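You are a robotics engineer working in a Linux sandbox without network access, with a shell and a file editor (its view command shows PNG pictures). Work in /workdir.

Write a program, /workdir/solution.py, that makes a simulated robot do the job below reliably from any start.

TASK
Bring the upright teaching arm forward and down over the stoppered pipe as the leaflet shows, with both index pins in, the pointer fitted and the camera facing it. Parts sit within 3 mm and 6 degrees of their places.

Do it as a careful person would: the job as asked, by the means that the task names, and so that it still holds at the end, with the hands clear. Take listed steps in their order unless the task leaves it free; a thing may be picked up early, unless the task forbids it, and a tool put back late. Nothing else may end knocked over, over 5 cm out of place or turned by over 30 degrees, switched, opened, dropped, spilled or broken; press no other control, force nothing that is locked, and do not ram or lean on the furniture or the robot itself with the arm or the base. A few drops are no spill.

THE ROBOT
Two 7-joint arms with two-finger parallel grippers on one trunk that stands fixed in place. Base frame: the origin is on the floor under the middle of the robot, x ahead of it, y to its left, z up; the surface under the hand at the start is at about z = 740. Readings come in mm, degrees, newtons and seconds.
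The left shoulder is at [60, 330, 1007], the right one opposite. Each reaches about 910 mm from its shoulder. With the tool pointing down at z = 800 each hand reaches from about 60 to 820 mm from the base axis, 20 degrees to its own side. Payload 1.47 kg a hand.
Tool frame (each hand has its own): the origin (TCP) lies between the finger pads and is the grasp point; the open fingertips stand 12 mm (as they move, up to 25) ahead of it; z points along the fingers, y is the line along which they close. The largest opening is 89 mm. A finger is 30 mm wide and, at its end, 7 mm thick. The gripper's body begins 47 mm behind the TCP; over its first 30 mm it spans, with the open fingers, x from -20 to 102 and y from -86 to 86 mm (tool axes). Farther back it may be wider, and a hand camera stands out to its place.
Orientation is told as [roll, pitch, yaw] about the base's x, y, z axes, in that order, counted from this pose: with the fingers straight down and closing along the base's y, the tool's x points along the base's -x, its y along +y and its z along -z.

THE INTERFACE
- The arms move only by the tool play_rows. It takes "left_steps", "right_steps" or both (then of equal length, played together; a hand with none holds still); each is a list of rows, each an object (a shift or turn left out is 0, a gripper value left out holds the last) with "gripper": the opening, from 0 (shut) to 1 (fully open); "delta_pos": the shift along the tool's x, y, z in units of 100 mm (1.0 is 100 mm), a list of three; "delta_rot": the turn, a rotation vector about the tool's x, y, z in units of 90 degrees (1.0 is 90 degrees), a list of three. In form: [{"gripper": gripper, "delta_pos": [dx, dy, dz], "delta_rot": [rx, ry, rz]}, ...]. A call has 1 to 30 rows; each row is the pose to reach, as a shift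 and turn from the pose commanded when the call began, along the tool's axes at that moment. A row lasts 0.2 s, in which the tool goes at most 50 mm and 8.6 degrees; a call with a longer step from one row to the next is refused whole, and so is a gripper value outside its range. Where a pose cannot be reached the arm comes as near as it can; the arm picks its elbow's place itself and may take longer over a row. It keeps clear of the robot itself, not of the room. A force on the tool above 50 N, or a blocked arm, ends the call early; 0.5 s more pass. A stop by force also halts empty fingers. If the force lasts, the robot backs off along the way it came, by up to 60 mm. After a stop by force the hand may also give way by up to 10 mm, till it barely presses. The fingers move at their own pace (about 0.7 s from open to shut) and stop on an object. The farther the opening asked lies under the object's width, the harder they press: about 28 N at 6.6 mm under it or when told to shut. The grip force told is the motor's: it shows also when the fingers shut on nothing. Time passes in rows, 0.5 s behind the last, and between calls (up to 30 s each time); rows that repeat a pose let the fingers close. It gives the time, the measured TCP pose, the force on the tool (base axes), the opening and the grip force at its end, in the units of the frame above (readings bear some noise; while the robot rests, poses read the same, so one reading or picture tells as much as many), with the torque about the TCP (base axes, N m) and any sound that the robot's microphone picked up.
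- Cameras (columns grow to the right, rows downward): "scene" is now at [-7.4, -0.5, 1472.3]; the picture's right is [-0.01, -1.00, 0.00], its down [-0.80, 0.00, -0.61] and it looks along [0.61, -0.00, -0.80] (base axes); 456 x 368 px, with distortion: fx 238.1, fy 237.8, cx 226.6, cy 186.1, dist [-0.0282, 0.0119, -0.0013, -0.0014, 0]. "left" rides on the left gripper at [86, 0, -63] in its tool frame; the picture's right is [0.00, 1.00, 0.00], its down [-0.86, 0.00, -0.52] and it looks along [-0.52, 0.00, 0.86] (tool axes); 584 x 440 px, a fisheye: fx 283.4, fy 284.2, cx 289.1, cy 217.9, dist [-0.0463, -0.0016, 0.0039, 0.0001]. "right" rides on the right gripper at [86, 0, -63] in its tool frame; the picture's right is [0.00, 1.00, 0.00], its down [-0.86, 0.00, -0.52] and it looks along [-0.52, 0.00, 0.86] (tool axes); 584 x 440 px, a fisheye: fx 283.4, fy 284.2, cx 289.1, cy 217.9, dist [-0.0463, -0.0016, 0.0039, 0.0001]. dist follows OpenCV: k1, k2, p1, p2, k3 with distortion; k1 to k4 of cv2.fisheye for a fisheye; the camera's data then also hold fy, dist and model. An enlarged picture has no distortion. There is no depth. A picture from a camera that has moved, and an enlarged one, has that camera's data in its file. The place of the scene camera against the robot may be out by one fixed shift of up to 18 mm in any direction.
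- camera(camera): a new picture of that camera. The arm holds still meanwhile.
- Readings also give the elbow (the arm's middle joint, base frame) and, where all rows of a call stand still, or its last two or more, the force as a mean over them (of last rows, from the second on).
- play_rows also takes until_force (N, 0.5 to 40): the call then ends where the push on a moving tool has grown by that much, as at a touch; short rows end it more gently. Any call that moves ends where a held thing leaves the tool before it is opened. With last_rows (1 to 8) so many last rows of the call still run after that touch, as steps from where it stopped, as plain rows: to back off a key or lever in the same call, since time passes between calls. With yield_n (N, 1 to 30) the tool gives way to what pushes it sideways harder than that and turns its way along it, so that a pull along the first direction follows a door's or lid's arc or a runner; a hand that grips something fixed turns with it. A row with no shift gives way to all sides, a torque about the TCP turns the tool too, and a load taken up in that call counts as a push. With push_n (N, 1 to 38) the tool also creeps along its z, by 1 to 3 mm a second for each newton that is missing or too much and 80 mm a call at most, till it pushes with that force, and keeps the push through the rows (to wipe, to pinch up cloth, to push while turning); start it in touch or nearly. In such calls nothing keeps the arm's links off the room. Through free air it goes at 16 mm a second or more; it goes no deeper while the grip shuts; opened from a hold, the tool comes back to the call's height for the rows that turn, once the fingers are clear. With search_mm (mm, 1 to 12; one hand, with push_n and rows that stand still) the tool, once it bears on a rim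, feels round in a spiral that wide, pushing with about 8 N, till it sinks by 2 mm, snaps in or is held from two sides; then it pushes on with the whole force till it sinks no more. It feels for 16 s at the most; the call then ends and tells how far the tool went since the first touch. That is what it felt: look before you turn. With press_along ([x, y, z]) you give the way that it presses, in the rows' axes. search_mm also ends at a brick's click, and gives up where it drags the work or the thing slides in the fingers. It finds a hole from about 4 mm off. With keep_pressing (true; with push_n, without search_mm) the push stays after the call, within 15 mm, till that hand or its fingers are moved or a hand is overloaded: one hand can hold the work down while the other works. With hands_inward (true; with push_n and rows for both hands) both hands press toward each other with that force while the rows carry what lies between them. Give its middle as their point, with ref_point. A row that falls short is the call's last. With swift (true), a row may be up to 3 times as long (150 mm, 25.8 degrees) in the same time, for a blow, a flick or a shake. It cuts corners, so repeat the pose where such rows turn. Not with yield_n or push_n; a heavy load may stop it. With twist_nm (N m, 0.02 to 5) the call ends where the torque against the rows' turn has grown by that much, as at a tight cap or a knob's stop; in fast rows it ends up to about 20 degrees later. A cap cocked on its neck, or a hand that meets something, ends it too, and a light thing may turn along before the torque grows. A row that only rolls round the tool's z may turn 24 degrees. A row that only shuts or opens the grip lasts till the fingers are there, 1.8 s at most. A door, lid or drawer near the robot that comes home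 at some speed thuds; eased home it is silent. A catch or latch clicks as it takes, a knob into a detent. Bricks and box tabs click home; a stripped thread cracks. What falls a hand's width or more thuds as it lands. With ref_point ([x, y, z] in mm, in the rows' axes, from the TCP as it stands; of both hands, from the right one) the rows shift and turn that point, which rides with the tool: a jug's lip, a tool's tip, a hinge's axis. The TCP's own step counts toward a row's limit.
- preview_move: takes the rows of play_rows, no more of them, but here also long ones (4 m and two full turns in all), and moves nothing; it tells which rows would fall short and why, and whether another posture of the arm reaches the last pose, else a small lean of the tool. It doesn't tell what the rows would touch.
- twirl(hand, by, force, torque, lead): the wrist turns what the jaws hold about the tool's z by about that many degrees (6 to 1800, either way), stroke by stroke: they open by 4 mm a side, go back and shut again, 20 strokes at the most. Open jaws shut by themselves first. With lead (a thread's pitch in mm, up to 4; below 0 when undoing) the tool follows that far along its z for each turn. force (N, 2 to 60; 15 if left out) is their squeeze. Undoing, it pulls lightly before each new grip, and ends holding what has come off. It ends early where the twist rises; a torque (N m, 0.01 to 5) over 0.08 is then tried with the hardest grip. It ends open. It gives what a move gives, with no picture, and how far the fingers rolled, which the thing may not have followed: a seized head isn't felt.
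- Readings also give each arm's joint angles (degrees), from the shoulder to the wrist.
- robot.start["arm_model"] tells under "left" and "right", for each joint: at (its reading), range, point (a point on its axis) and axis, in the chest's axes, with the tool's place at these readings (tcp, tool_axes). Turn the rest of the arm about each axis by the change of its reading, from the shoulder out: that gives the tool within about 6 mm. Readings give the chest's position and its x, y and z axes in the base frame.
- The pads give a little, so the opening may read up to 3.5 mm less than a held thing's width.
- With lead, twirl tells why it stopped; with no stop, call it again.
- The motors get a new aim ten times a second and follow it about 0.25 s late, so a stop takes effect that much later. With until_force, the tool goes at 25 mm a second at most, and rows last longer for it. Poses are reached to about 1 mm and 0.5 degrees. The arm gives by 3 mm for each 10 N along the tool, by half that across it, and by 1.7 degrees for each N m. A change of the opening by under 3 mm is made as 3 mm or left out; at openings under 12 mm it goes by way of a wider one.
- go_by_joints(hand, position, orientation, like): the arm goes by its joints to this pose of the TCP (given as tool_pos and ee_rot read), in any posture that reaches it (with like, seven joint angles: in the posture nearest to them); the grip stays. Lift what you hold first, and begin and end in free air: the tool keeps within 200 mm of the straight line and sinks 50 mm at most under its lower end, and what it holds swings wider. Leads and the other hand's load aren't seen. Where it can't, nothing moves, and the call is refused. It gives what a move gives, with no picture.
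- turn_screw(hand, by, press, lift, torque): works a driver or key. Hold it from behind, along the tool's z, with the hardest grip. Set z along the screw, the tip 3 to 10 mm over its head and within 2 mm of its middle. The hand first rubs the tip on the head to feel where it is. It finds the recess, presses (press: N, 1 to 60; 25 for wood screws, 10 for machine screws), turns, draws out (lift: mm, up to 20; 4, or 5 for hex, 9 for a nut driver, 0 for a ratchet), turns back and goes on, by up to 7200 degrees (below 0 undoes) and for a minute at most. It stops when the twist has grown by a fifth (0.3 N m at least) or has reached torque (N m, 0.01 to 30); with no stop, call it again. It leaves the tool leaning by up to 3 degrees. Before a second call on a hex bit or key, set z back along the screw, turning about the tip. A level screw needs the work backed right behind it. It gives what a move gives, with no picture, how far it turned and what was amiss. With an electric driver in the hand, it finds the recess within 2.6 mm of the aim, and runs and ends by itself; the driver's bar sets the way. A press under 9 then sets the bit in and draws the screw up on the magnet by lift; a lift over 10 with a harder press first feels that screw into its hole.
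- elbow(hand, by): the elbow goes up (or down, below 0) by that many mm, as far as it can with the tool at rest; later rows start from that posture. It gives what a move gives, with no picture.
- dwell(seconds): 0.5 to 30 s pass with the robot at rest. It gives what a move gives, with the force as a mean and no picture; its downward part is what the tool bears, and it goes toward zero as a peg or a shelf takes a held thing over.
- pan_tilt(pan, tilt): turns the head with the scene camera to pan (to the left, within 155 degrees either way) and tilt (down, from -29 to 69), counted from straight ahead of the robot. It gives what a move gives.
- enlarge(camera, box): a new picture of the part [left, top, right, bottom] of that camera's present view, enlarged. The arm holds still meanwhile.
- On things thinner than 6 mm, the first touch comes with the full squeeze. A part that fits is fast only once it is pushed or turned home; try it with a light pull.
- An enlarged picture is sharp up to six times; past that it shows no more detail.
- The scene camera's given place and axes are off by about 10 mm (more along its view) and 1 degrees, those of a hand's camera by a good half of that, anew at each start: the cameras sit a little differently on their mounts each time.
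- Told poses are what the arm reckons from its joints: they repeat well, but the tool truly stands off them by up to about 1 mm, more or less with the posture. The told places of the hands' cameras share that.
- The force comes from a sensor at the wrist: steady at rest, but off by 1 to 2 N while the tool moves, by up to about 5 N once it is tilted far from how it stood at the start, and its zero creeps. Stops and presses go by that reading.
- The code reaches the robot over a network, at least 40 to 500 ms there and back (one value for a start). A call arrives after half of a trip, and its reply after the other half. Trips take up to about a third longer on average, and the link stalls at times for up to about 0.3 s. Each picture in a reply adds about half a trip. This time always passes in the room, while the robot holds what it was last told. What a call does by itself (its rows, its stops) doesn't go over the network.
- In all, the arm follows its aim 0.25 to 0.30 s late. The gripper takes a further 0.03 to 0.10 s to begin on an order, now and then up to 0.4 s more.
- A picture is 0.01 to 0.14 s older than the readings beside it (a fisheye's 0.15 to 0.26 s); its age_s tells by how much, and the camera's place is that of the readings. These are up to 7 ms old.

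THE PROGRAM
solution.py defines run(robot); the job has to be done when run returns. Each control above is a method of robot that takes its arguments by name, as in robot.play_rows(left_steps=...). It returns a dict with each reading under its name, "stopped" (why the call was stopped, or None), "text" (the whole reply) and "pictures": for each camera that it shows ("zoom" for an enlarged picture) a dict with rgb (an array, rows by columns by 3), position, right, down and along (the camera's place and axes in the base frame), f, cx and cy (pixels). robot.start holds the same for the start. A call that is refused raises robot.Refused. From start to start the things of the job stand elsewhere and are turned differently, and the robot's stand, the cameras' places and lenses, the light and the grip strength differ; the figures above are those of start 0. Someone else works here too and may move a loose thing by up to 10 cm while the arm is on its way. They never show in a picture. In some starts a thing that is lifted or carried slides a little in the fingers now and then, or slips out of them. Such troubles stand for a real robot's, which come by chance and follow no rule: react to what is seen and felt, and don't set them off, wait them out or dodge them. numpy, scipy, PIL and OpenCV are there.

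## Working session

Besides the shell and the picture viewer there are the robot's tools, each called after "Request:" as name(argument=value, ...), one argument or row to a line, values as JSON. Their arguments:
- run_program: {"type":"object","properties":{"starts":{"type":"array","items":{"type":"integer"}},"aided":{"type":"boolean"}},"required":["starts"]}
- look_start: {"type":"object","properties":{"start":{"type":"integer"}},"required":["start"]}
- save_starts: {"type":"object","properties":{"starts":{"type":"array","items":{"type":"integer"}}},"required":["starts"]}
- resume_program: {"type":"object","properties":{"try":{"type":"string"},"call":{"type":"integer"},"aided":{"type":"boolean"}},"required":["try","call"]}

Start 0 reads:
t: 0.0
left_tool_pos: [347.5, 180.2, 1119.6]
left_ee_rot: [0.0, 0.0, -0.1]
left_force: [0.0, 0.0, 0.0]
left_ft_torque: [0.0, 0.0, 0.0]
left_opening: 88.9
left_grip_force: 0.0
left_joint angles: [63.8, -32.8, -24.8, 118.3, -13.1, 92.0, -137.9]
left_elbow: [26.9, 446.0, 1279.0]
right_tool_pos: [368.9, -131.8, 1133.5]
right_ee_rot: [0.0, 0.0, -0.1]
right_force: [0.0, 0.0, 0.0]
right_ft_torque: [0.0, 0.0, 0.0]
right_opening: 88.9
right_grip_force: 0.0
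right_joint angles: [58.3, -21.5, -19.6, 109.4, -7.1, 90.9, -140.1]
right_elbow: [41.9, -392.0, 1298.0]
chest position: [-0.1, 0.0, 1007.1]
chest axes: [[1.0, -0.0004, 0.0], [0.0004, 1.0, 0.0], [0.0, 0.0, 1.0]]
head pan, tilt: [-0.3, 52.7]
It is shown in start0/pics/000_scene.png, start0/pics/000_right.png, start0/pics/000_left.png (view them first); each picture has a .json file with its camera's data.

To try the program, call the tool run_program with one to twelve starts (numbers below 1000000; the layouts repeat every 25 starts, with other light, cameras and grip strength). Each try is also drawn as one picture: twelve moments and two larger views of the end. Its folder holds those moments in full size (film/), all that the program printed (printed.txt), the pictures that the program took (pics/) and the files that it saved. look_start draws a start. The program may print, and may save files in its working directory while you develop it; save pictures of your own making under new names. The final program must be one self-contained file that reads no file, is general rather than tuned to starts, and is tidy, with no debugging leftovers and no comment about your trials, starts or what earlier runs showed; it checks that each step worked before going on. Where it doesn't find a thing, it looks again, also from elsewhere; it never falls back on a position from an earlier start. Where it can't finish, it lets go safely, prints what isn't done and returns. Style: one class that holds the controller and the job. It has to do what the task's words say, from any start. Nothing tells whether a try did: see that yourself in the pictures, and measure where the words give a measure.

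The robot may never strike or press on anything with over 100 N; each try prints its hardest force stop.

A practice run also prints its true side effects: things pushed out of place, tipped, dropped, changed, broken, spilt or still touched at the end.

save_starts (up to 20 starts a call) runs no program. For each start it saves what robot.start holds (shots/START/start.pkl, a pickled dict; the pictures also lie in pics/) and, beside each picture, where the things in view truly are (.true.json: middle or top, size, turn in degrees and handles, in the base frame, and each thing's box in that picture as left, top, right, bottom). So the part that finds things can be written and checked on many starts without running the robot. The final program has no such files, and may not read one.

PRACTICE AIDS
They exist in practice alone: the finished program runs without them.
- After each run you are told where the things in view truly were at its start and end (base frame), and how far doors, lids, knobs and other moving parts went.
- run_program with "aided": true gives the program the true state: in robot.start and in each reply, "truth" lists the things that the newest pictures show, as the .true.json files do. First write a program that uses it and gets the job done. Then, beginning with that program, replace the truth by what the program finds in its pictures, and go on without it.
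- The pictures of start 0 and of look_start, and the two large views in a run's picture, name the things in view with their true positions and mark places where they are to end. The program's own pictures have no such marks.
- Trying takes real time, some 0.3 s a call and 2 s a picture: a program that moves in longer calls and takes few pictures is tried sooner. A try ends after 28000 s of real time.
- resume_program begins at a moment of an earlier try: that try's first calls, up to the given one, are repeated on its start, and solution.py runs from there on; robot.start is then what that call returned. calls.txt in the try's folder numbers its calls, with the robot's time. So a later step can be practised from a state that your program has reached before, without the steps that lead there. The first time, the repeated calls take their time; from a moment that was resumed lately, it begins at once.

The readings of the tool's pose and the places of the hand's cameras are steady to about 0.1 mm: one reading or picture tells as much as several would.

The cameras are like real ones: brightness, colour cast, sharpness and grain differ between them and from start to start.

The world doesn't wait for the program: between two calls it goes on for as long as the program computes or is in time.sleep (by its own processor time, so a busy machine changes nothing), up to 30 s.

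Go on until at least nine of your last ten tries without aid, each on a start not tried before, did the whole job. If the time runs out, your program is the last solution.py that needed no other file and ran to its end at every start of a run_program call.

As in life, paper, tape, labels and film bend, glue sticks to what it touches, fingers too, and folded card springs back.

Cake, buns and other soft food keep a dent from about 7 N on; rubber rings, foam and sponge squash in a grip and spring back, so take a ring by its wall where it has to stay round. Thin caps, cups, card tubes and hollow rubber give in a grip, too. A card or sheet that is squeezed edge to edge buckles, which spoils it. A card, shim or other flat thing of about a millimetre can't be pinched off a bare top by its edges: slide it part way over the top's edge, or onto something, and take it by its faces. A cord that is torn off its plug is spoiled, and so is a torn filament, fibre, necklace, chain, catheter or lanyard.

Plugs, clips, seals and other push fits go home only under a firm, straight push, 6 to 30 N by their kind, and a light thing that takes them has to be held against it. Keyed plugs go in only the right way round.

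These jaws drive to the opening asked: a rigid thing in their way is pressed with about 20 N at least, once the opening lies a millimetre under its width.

```bash
cd /workdir; ls -laR . | head -50; cat start0/pics/*.json
```

```text
.:
total 16
drwxr-xr-x  4 agent agent 4096 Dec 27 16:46 .
drwxr-xr-x 22 root  root  4096 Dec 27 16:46 ..
drwxr-xr-x  2 agent agent 4096 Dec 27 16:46 pics
drwxr-xr-x  3 agent agent 4096 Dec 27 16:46 start0

./pics:
total 8
drwxr-xr-x 2 agent agent 4096 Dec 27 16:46 .
drwxr-xr-x 4 agent agent 4096 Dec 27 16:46 ..

./start0:
total 12
drwxr-xr-x 3 agent agent 4096 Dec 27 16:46 .
drwxr-xr-x 4 agent agent 4096 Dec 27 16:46 ..
drwxr-xr-x 2 agent agent 4096 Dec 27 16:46 pics

./start0/pics:
total 1036
drwxr-xr-x 2 agent agent   4096 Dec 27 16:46 .
drwxr-xr-x 3 agent agent   4096 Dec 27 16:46 ..
-rw-r--r-- 1 agent agent    269 Jan  1  1970 000_left.json
-rw-r--r-- 1 agent agent 381287 Jan  1  1970 000_left.png
-rw-r--r-- 1 agent agent    270 Jan  1  1970 000_right.json
-rw-r--r-- 1 agent agent 380266 Jan  1  1970 000_right.png
-rw-r--r-- 1 agent agent    272 Jan  1  1970 000_scene.json
-rw-r--r-- 1 agent agent 270854 Jan  1  1970 000_scene.png
{"position": [259.8, 179.8, 1183.8], "right": [0.0009, 1.0, 0.0011], "down": [0.8555, -0.0013, 0.5179], "along": [0.5179, 0.0005, -0.8555], "f": 283.4, "cx": 289.1, "cy": 217.9, "fy": 284.2, "dist": [-0.0463, -0.0016, 0.0039, 0.0001], "model": "fisheye", "age_s": 0.24}{"position": [282.4, -133.5, 1196.2], "right": [0.001, 1.0, 0.0017], "down": [0.8556, -0.0017, 0.5176], "along": [0.5176, 0.0009, -0.8556], "f": 283.4, "cx": 289.1, "cy": 217.9, "fy": 284.2, "dist": [-0.0463, -0.0016, 0.0039, 0.0001], "model": "fisheye", "age_s": 0.195}{"position": [-7.4, -0.5, 1472.3], "right": [-0.0061, -1.0, 0.0], "down": [-0.7951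, 0.0048, -0.6065], "along": [0.6065, -0.0037, -0.7951], "f": 238.1, "cx": 226.6, "cy": 186.1, "fy": 237.8, "dist": [-0.0282, 0.0119, -0.0013, -0.0014, 0], "model": "radial", "age_s": 0.021}
```

View /workdir/start0/pics/000_scene.png

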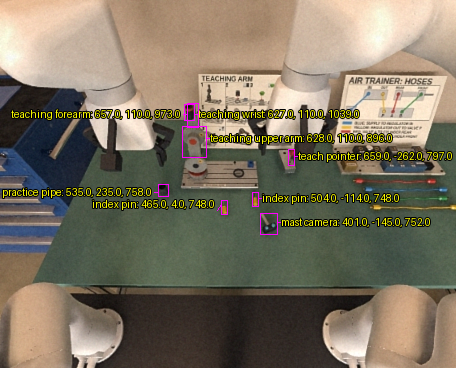

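View /workdir/start0/pics/000_right.png

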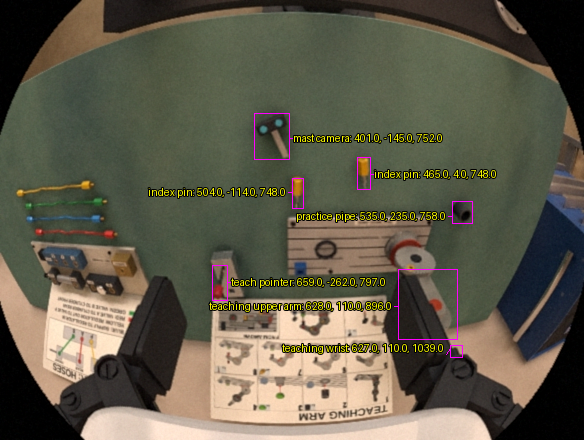

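View /workdir/start0/pics/000_left.png

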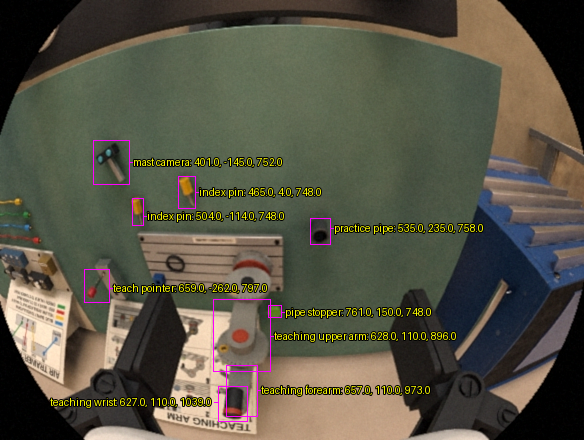

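```bash
cd /workdir; cat > solution.py <<'E'
import numpy as np, pickle
from PIL import Image
def run(robot):
    print({k:v for k,v in robot.start.items() if k not in('pictures',)})
    for i,(c,b) in enumerate([('scene',[190,65,290,150]),('scene',[195,70,245,115]),('scene',[235,70,285,115]),('scene',[195,105,245,150]),('scene',[235,105,285,150]),('scene',[150,90,310,240]),('right',[200,300,400,430]),('right',[200,320,300,430]),('right',[300,320,400,430]),('left',[130,220,330,430])]):
        r=robot.enlarge(camera=c,box=b)
        print(r['text'], r['pictures']['zoom']['rgb'].shape)
E
python3 -c "import cv2,scipy,numpy;print(cv2.__version__,scipy.__version__,numpy.__version__)"; nproc; free -g; pip list 2>/dev/null
```

```text
4.12.0 1.16.1 2.3.5
2
               total        used        free      shared  buff/cache   available
Mem:               3           0           3           0           0           3
Swap:              0           0           0
```

Request:
run_program(
  starts=[0],
  aided=true,
)

```text
start 0: the program ran to its end; ended at 1 s after 10 calls; force stops 0; side effects: none; picture: runs/001_start0/film.png
truly, at the start (base frame, mm): index pin middle [465.0, 4.0, 748.0], turned -79.0 degrees; index pin middle [504.0, -114.0, 748.0], turned -91.0 degrees; practice pipe middle [535.0, 235.0, 758.0], turned 150.0 degrees; pipe stopper middle [761.0, 150.0, 748.0], turned -145.0 degrees; mast camera middle [401.0, -145.0, 752.0], turned -157.0 degrees; teach pointer middle [659.0, -262.0, 797.0], turned -83.0 degrees; teaching wrist middle [627.0, 110.0, 1039.0], turned to -0.0 degrees (shut -10.0, open 95.0); teaching forearm middle [657.0, 110.0, 973.0], turned to -0.0 degrees (shut -10.0, open 95.0); teaching upper arm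 middle [628.0, 110.0, 896.0], turned to -0.0 degrees (shut -10.0, open 55.0)
truly, at the end (base frame, mm): index pin middle [465.0, 4.0, 748.0], turned -79.0 degrees; index pin middle [504.0, -114.0, 748.0], turned -91.0 degrees; practice pipe middle [535.0, 235.0, 758.0], turned 150.0 degrees; pipe stopper middle [761.0, 150.0, 748.0], turned -145.0 degrees; mast camera middle [401.0, -145.0, 752.0], turned -157.0 degrees; teach pointer middle [659.0, -262.0, 797.0], turned -83.0 degrees; teaching wrist middle [627.0, 110.0, 1039.0], turned to -0.0 degrees (shut -10.0, open 95.0); teaching forearm middle [657.0, 110.0, 973.0], turned to -0.0 degrees (shut -10.0, open 95.0); teaching upper arm middle [628.0, 110.0, 896.0], turned to -0.0 degrees (shut -10.0, open 55.0)
truly, parts that move: teaching wrist turns from -10 (shut) to 95 (open) degrees: -0 at the start, -0 to -0 on the way, -0 at the end; teaching forearm turns from -10 (shut) to 95 (open) degrees: -0 at the start, -0 to -0 on the way, -0 at the end; teaching upper arm turns from -10 (shut) to 55 (open) degrees: -0 at the start, -0 to -0 on the way, -0 at the end
 {'name': 'teaching forearm', 'centre': [657.0, 110.0, 973.0], 'handles': [[655.0, 110.0, 997.0]], 'moves': 'turns', 'axis': [1.0, 0.0, 0.0], 'pivot': [623.0, 110.0, 932.0], 'now': -0.0, 'shut_open': [-10.0, 95.0]}, {'name': 'teaching upper arm', 'centre': [628.0, 110.0, 896.0], 'handles': [[623.0, 110.0, 877.0]], 'moves': 'turns', 'axis': [1.0, 0.0, 0.0], 'pivot': [623.0, 110.0, 822.0], 'now': -0.0, 'shut_open': [-10.0, 55.0]}], 'arm_model': {'left': {'at': [63.79, -32.82, -24.77, 118.28, -13.14, 91.97, -137.91], 'range': [[-175.0, 175.0], [-116.0, 118.0], [-175.0, 175.0], [-3.0, 181.0], [-175.0, 175.0], [-95.0, 178.0], [-175.0, 175.0]], 'point':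 [[60.0, 330.0, 0.0], [60.0, 330.0, 0.0], [-10.1, 472.5, 246.2], [27.3, 446.3, 272.1], [291.0, 231.5, 359.5], [291.0, 231.5, 359.5], [347.4, 180.5, 262.6]], 'axis': [[0.0, 0.0, -1.0], [0.8972, 0.4416, 0.0], [0.2394, -0.4863, -0.8404], [0.6592, 0.7169, -0.2271], [-0.7412, 0.6704, -0.0352], [0.6708, 0.7417, 0.0001], [-0.0007, 0.0004, 1.0]], 'slides': [False, False, False, False, False, False, False], 'tcp': [347.5, 180.4, 112.8], 'tool_axes': [[-1.0, 0.0007, -0.0007], [0.0007, 1.0, -0.0004], [0.0007, -0.0004, -1.0]]}, 'right': {'at': [58.26, -21.55, -19.55, 109.44, -7.08, 90.94, -140.08], 'range': [[-175.0, 175.0], [-116.0, 118.0], [-175.0, 175.0], [-3.0, 181.0], [-175.0, 175.0], [-95.0, 178.0], [-175.0, 175.0]], 'point': [[60.0, -330.0, 0.0], [60.0, -330.0, 0.0], [3.4, -421.5, 272.5], [42.5, -391.6, 290.7], [310.5, -180.3, 373.3], [310.5, -180.3, 373.3], [368.9, -131.6, 276.4]], 'axis': [[0.0, 0.0, 1.0], [-0.8504, 0.5261, 0.0], [-0.1932, -0.3123, 0.9301], [-0.6376, 0.7605, 0.1229], [0.7675, 0.6408, 0.0168], [-0.6409, 0.7676, -0.0003], [0.0005, 0.0, -1.0]], 'slides': [False, False, False, False, False, False, False], 'tcp': [369.0, -131.6, 126.6], 'tool_axes': [[-1.0, 0.001, -0.0005], [0.001, 1.0, 0.0], [0.0005, 0.0, -1.0]]}}}
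4.34 times; it has an f, cx and cy of its own (373, 456, 3)
8.17 times; it has an f, cx and cy of its own (373, 456, 3)
8.14 times; it has an f, cx and cy of its own (373, 456, 3)
8.23 times; it has an f, cx and cy of its own (373, 456, 3)
8.20 times; it has an f, cx and cy of its own (373, 456, 3)
2.46 times; it has an f, cx and cy of its own (373, 456, 3)
2.10 times; it has an f, cx and cy of its own (584, 584, 3)
3.21 times; it has an f, cx and cy of its own (584, 584, 3)
3.04 times; it has an f, cx and cy of its own (584, 584, 3)
1.76 times; it has an f, cx and cy of its own (584, 584, 3)
```

Request:
save_starts(
  starts=[0,1,2,3,4,5,6,7,8,9,10,11],
)

```text
shots/0: start.pkl, pics/000_scene.true.json, pics/000_right.true.json, pics/000_left.true.json
shots/1: start.pkl, pics/000_scene.true.json, pics/000_right.true.json, pics/000_left.true.json
shots/2: start.pkl, pics/000_scene.true.json, pics/000_right.true.json, pics/000_left.true.json
shots/3: start.pkl, pics/000_scene.true.json, pics/000_right.true.json, pics/000_left.true.json
shots/4: start.pkl, pics/000_scene.true.json, pics/000_right.true.json, pics/000_left.true.json
shots/5: start.pkl, pics/000_scene.true.json, pics/000_right.true.json, pics/000_left.true.json
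shots/6: start.pkl, pics/000_scene.true.json, pics/000_right.true.json, pics/000_left.true.json
shots/7: start.pkl, pics/000_scene.true.json, pics/000_right.true.json, pics/000_left.true.json
shots/8: start.pkl, pics/000_scene.true.json, pics/000_right.true.json, pics/000_left.true.json
shots/9: start.pkl, pics/000_scene.true.json, pics/000_right.true.json, pics/000_left.true.json
shots/10: start.pkl, pics/000_scene.true.json, pics/000_right.true.json, pics/000_left.true.json
shots/11: start.pkl, pics/000_scene.true.json, pics/000_right.true.json, pics/000_left.true.json
```

```bash
cd /workdir; ls -R runs/001_start0; cat runs/001_start0/printed.txt | head -c 5000; cat shots/0/pics/000_left.true.json
```

```text
runs/001_start0:
calls.txt
film
film.png
pics
printed.txt
solution.py

runs/001_start0/film:
00_0s.png
01_0s.png
02_0s.png
03_0s.png
04_0s.png
05_0s.png
06_1s.png
07_1s.png
08_1s.png
09_1s.png
10_1s.png
11_1s.png

runs/001_start0/pics:
000_left.json
000_left.png
000_right.json
000_right.png
000_scene.json
000_scene.png
001_zoom.json
001_zoom.png
002_zoom.json
002_zoom.png
003_zoom.json
003_zoom.png
004_zoom.json
004_zoom.png
005_zoom.json
005_zoom.png
006_zoom.json
006_zoom.png
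007_zoom.json
007_zoom.png
008_zoom.json
008_zoom.png
009_zoom.json
009_zoom.png
010_zoom.json
010_zoom.png
{'stopped': None, 'text': 't: 0.0\nleft_tool_pos: [347.5, 180.2, 1119.6]\nleft_ee_rot: [0.0, 0.0, -0.1]\nleft_force: [0.0, 0.0, 0.0]\nleft_ft_torque: [0.0, 0.0, 0.0]\nleft_opening: 88.9\nleft_grip_force: 0.0\nleft_joint angles: [63.8, -32.8, -24.8, 118.3, -13.1, 92.0, -137.9]\nleft_elbow: [26.9, 446.0, 1279.0]\nright_tool_pos: [368.9, -131.8, 1133.5]\nright_ee_rot: [0.0, 0.0, -0.1]\nright_force: [0.0, 0.0, 0.0]\nright_ft_torque: [0.0, 0.0, 0.0]\nright_opening: 88.9\nright_grip_force: 0.0\nright_joint angles: [58.3, -21.5, -19.6, 109.4, -7.1, 90.9, -140.1]\nright_elbow: [41.9, -392.0, 1298.0]\nchest position: [-0.1, 0.0, 1007.1]\nchest axes: [[1.0, -0.0004, 0.0], [0.0004, 1.0, 0.0], [0.0, 0.0, 1.0]]\nhead pan, tilt: [-0.3, 52.7]', 't': 0.0, 'left_tool_pos': [347.5, 180.2, 1119.6], 'left_ee_rot': [0.0, 0.0, -0.1], 'left_force': [0.0, 0.0, 0.0], 'left_ft_torque': [0.0, 0.0, 0.0], 'left_opening': 88.9, 'left_grip_force': 0.0, 'left_joint angles': [63.8, -32.8, -24.8, 118.3, -13.1, 92.0, -137.9], 'left_elbow': [26.9, 446.0, 1279.0], 'right_tool_pos': [368.9, -131.8, 1133.5], 'right_ee_rot': [0.0, 0.0, -0.1], 'right_force': [0.0, 0.0, 0.0], 'right_ft_torque': [0.0, 0.0, 0.0], 'right_opening': 88.9, 'right_grip_force': 0.0, 'right_joint angles': [58.3, -21.5, -19.6, 109.4, -7.1, 90.9, -140.1], 'right_elbow': [41.9, -392.0, 1298.0], 'chest position': [-0.1, 0.0, 1007.1], 'chest axes': [[1.0, -0.0004, 0.0], [0.0004, 1.0, 0.0], [0.0, 0.0, 1.0]], 'head pan, tilt': [-0.3, 52.7], 'truth': [{'name': 'index pin', 'centre': [465.0, 4.0, 748.0], 'size': [19.0, 16.0, 56.0], 'yaw': -79.0, 'tilt': 90, 'foot_top_z': [740.0, 756.0]}, {'name': 'index pin', 'centre': [504.0, -114.0, 748.0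], 'size': [19.0, 16.0, 56.0], 'yaw': -91.0, 'tilt': 90, 'foot_top_z': [740.0, 756.0]}, {'name': 'practice pipe', 'centre': [535.0, 235.0, 758.0], 'size': [32.0, 30.0, 36.0], 'yaw': 150.0, 'tilt': 0, 'foot_top_z': [740.0, 776.0]}, {'name': 'pipe stopper', 'centre': [761.0, 150.0, 748.0], 'size': [32.0, 32.0, 17.0], 'yaw': -145.0, 'tilt': 0, 'foot_top_z': [740.0, 757.0]}, {'name': 'mast camera', 'centre': [401.0, -145.0, 752.0], 'size': [24.0, 48.0, 70.0], 'yaw': -157.0, 'tilt': 90, 'foot_top_z': [740.0, 764.0]}, {'name': 'teach pointer', 'centre': [659.0, -262.0, 797.0], 'size': [18.0, 18.0, 105.0], 'yaw': -83.0, 'tilt': 1, 'foot_top_z': [744.0, 849.0]}, {'name': 'teaching wrist', 'centre': [627.0, 110.0, 1039.0], 'handles': [[623.0, 110.0, 1052.0]], 'moves': 'turns', 'axis': [1.0, 0.0, 0.0], 'pivot': [623.0, 110.0, 1032.0], 'now': -0.0, 'shut_open': [-10.0, 95.0]}, {'name': 'teaching forearm', 'centre': [657.0, 110.0, 973.0], 'handles': [[655.0, 110.0, 997.0]], 'moves': 'turns', 'axis': [1.0, 0.0, 0.0], 'pivot': [623.0, 110.0, 932.0], 'now': -0.0, 'shut_open': [-10.0, 95.0]}, {'name': 'teaching upper arm', 'centre': [628.0, 110.0, 896.0], 'handles': [[623.0, 110.0, 877.0]], 'moves': 'turns', 'axis': [1.0, 0.0, 0.0], 'pivot': [623.0, 110.0, 822.0], 'now': -0.0, 'shut_open': [-10.0, 55.0]}], 'arm_model': {'left': {'at': [63.79, -32.82, -24.77, 118.28, -13.14, 91.97, -137.91], 'range': [[-175.0, 175.0], [-116.0, 118.0], [-175.0, 175.0], [-3.0, 181.0], [-175.0, 175.0], [-95.0, 178.0], [-175.0, 175.0]], 'point': [[60.0, 330.0, 0.0], [60.0, 330.0, 0.0], [-10.1, 472.5, 246.2], [27.3, 446.3, 272.1], [291.0, 231.5, 359.5], [291.0, 231.5, 359.5], [347.4, 180.5, 262.6]], 'axis': [[0.0, 0.0, -1.0], [0.8972, 0.4416, 0.0], [0.2394, -0.4863, -0.8404], [0.6592, 0.7169, -0.2271], [-0.7412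, 0.6704, -0.0352], [0.6708, 0.7417, 0.0001], [-0.0007, 0.0004, 1.0]], 'slides': [False, False, False, False, False, False, False], 'tcp': [347.5, 180.4, 112.8], 'tool_axes': [[-1.0, 0.0007, -0.0007], [0.0007, 1.0, -0.0004], [0.0007, -0.0004, -1.0]]}, 'right': {'at': [58.26, -21.55, -19.55, 109.44, -7.08, 90.94, -140.08], 'range': [[-175.0, 175.0], [-116.0, 118.0], [-175.0, 175.0], [-3.0, 181.0], [-175.0, 175.0], [-95.0, 178.0], [-175.0, 175.0]], 'point': [[60.0, -330.0, 0.0], [60.0, -330.0, 0.0], [3.4, -421.5, 272.5], [42.5, -391.6, 290.7], [310.5, -180.3, 373.3], [310.5, -180.3, 373.3], [368.9, -131.6, 276.4]], 'axis': [[0.0, 0.0, 1.0], [-0.8504, 0.5261, 0.0], [-0.1932, -0.3123, 0.9301], [-0.6376, 0.7605, 0.1229], [0.7675, 0.6408, 0.0168], [-0.6409, 0.7676, -0.0003], [0.0005, 0.0, -1.0]], 'slides': [False, False, False, False, False, False, False], 'tcp': [369.0, -131.6, 126.6], 'tool_axes': [[-1.0, 0.001, -0.0005], [0.001, 1.0, 0.0], [0.0005, 0.0, -1.0]]}}}
4.34 times; it has an f, cx and cy of its own (373, 456, 3)
8.17 times; it has an f, cx and cy of its own (373, 456, 3)
8.14 times; it has an f, cx and cy of its own (373, 456, 3)
8.23 times; it has an f, cx and cy of its own (373, 456, 3)
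8.20 times; it has an f, cx and cy of its own (373, 456, 3)
2.46 times; it has an f, cx and cy of its own (373, 456, 3)
2.10 times; it has an f, cx and cy of its own (584, 584, 3)
3.21 times; it has an f, cx and cy of its own (584, 584, 3)
3.04 times; it has an f, cx and cy of its own (58{"time_s": 0.0, "things": [{"name": "index pin", "centre": [465.0, 4.0, 748.0], "size": [19.0, 16.0, 56.0], "yaw": -79.0, "tilt": 90, "foot_top_z": [740.0, 756.0], "box": [178, 176, 195, 208]}, {"name": "index pin", "centre": [504.0, -114.0, 748.0], "size": [19.0, 16.0, 56.0], "yaw": -91.0, "tilt": 90, "foot_top_z": [740.0, 756.0], "box": [132, 198, 143, 225]}, {"name": "practice pipe", "centre": [535.0, 235.0, 758.0], "size": [32.0, 30.0, 36.0], "yaw": 150.0, "tilt": 0, "foot_top_z": [740.0, 776.0], "box": [310, 218, 330, 244]}, {"name": "pipe stopper", "centre": [761.0, 150.0, 748.0], "size": [32.0, 32.0, 17.0], "yaw": -145.0, "tilt": 0, "foot_top_z": [740.0, 757.0], "box": [268, 305, 281, 317]}, {"name": "mast camera", "centre": [401.0, -145.0, 752.0], "size": [24.0, 48.0, 70.0], "yaw": -157.0, "tilt": 90, "foot_top_z": [740.0, 764.0], "box": [93, 140, 129, 184]}, {"name": "teach pointer", "centre": [659.0, -262.0, 797.0], "size": [18.0, 18.0, 105.0], "yaw": -83.0, "tilt": 1, "foot_top_z": [744.0, 849.0], "box": [84, 269, 109, 302]}, {"name": "teaching wrist", "centre": [627.0, 110.0, 1039.0], "handles": [[623.0, 110.0, 1052.0]], "moves": "turns", "axis": [1.0, 0.0, 0.0], "pivot": [623.0, 110.0, 1032.0], "now": -0.0, "shut_open": [-10.0, 95.0], "box": [218, 386, 247, 421]}, {"name": "teaching forearm", "centre": [657.0, 110.0, 973.0], "handles": [[655.0, 110.0, 997.0]], "moves": "turns", "axis": [1.0, 0.0, 0.0], "pivot": [623.0, 110.0, 932.0], "now": -0.0, "shut_open": [-10.0, 95.0],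 "box": [226, 365, 257, 416]}, {"name": "teaching upper arm", "centre": [628.0, 110.0, 896.0], "handles": [[623.0, 110.0, 877.0]], "moves": "turns", "axis": [1.0, 0.0, 0.0], "pivot": [623.0, 110.0, 822.0], "now": -0.0, "shut_open": [-10.0, 55.0], "box": [213, 299, 270, 371]}]}
```

View /workdir/runs/001_start0/film.png

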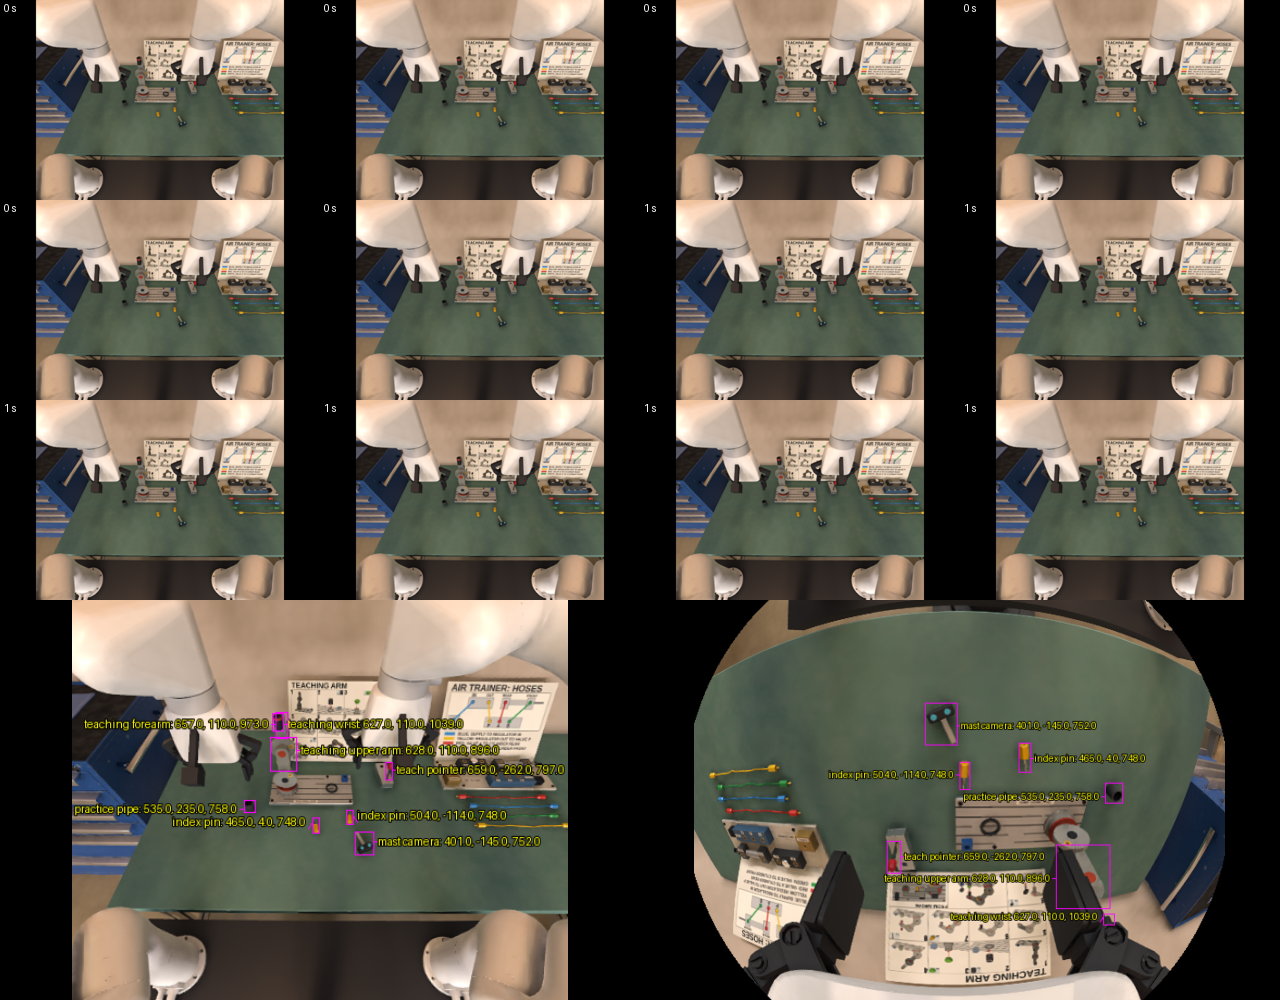

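```bash
cd /workdir; cat > mont.py <<'E'
import sys,cv2,numpy as np
def mont(out,files,cols=2,scale=1,rot=False):
    ims=[cv2.imread(f) for f in files]
    if rot: ims=[i[::-1,::-1] for i in ims]
    ims=[cv2.resize(i,None,fx=scale,fy=scale,interpolation=cv2.INTER_CUBIC if scale>=1 else cv2.INTER_AREA) for i in ims]
    h=max(i.shape[0] for i in ims);w=max(i.shape[1] for i in ims)
    rows=(len(ims)+cols-1)//cols
    M=np.zeros((rows*h,cols*w,3),np.uint8)
    for k,i in enumerate(ims):
        i=np.ascontiguousarray(i)
        cv2.putText(i,'/'.join(files[k].split('/')[1:]).replace('/pics','')[-30:],(3,12),0,0.4,(0,255,255),1)
        M[k//cols*h:k//cols*h+i.shape[0],k%cols*w:k%cols*w+i.shape[1]]=i
    cv2.imwrite(out,M)
if __name__=='__main__':
    mont(sys.argv[1],sys.argv[5:],int(sys.argv[2]),float(sys.argv[3]),sys.argv[4]=='1')
E
P=runs/001_start0/pics; python3 mont.py m.png 2 1.5 0 $P/001_zoom.png $P/006_zoom.png;python3 mont.py m2.png 2 1.3 1 $P/007_zoom.png $P/008_zoom.png $P/009_zoom.png $P/010_zoom.png
```

```text
(no output)
```

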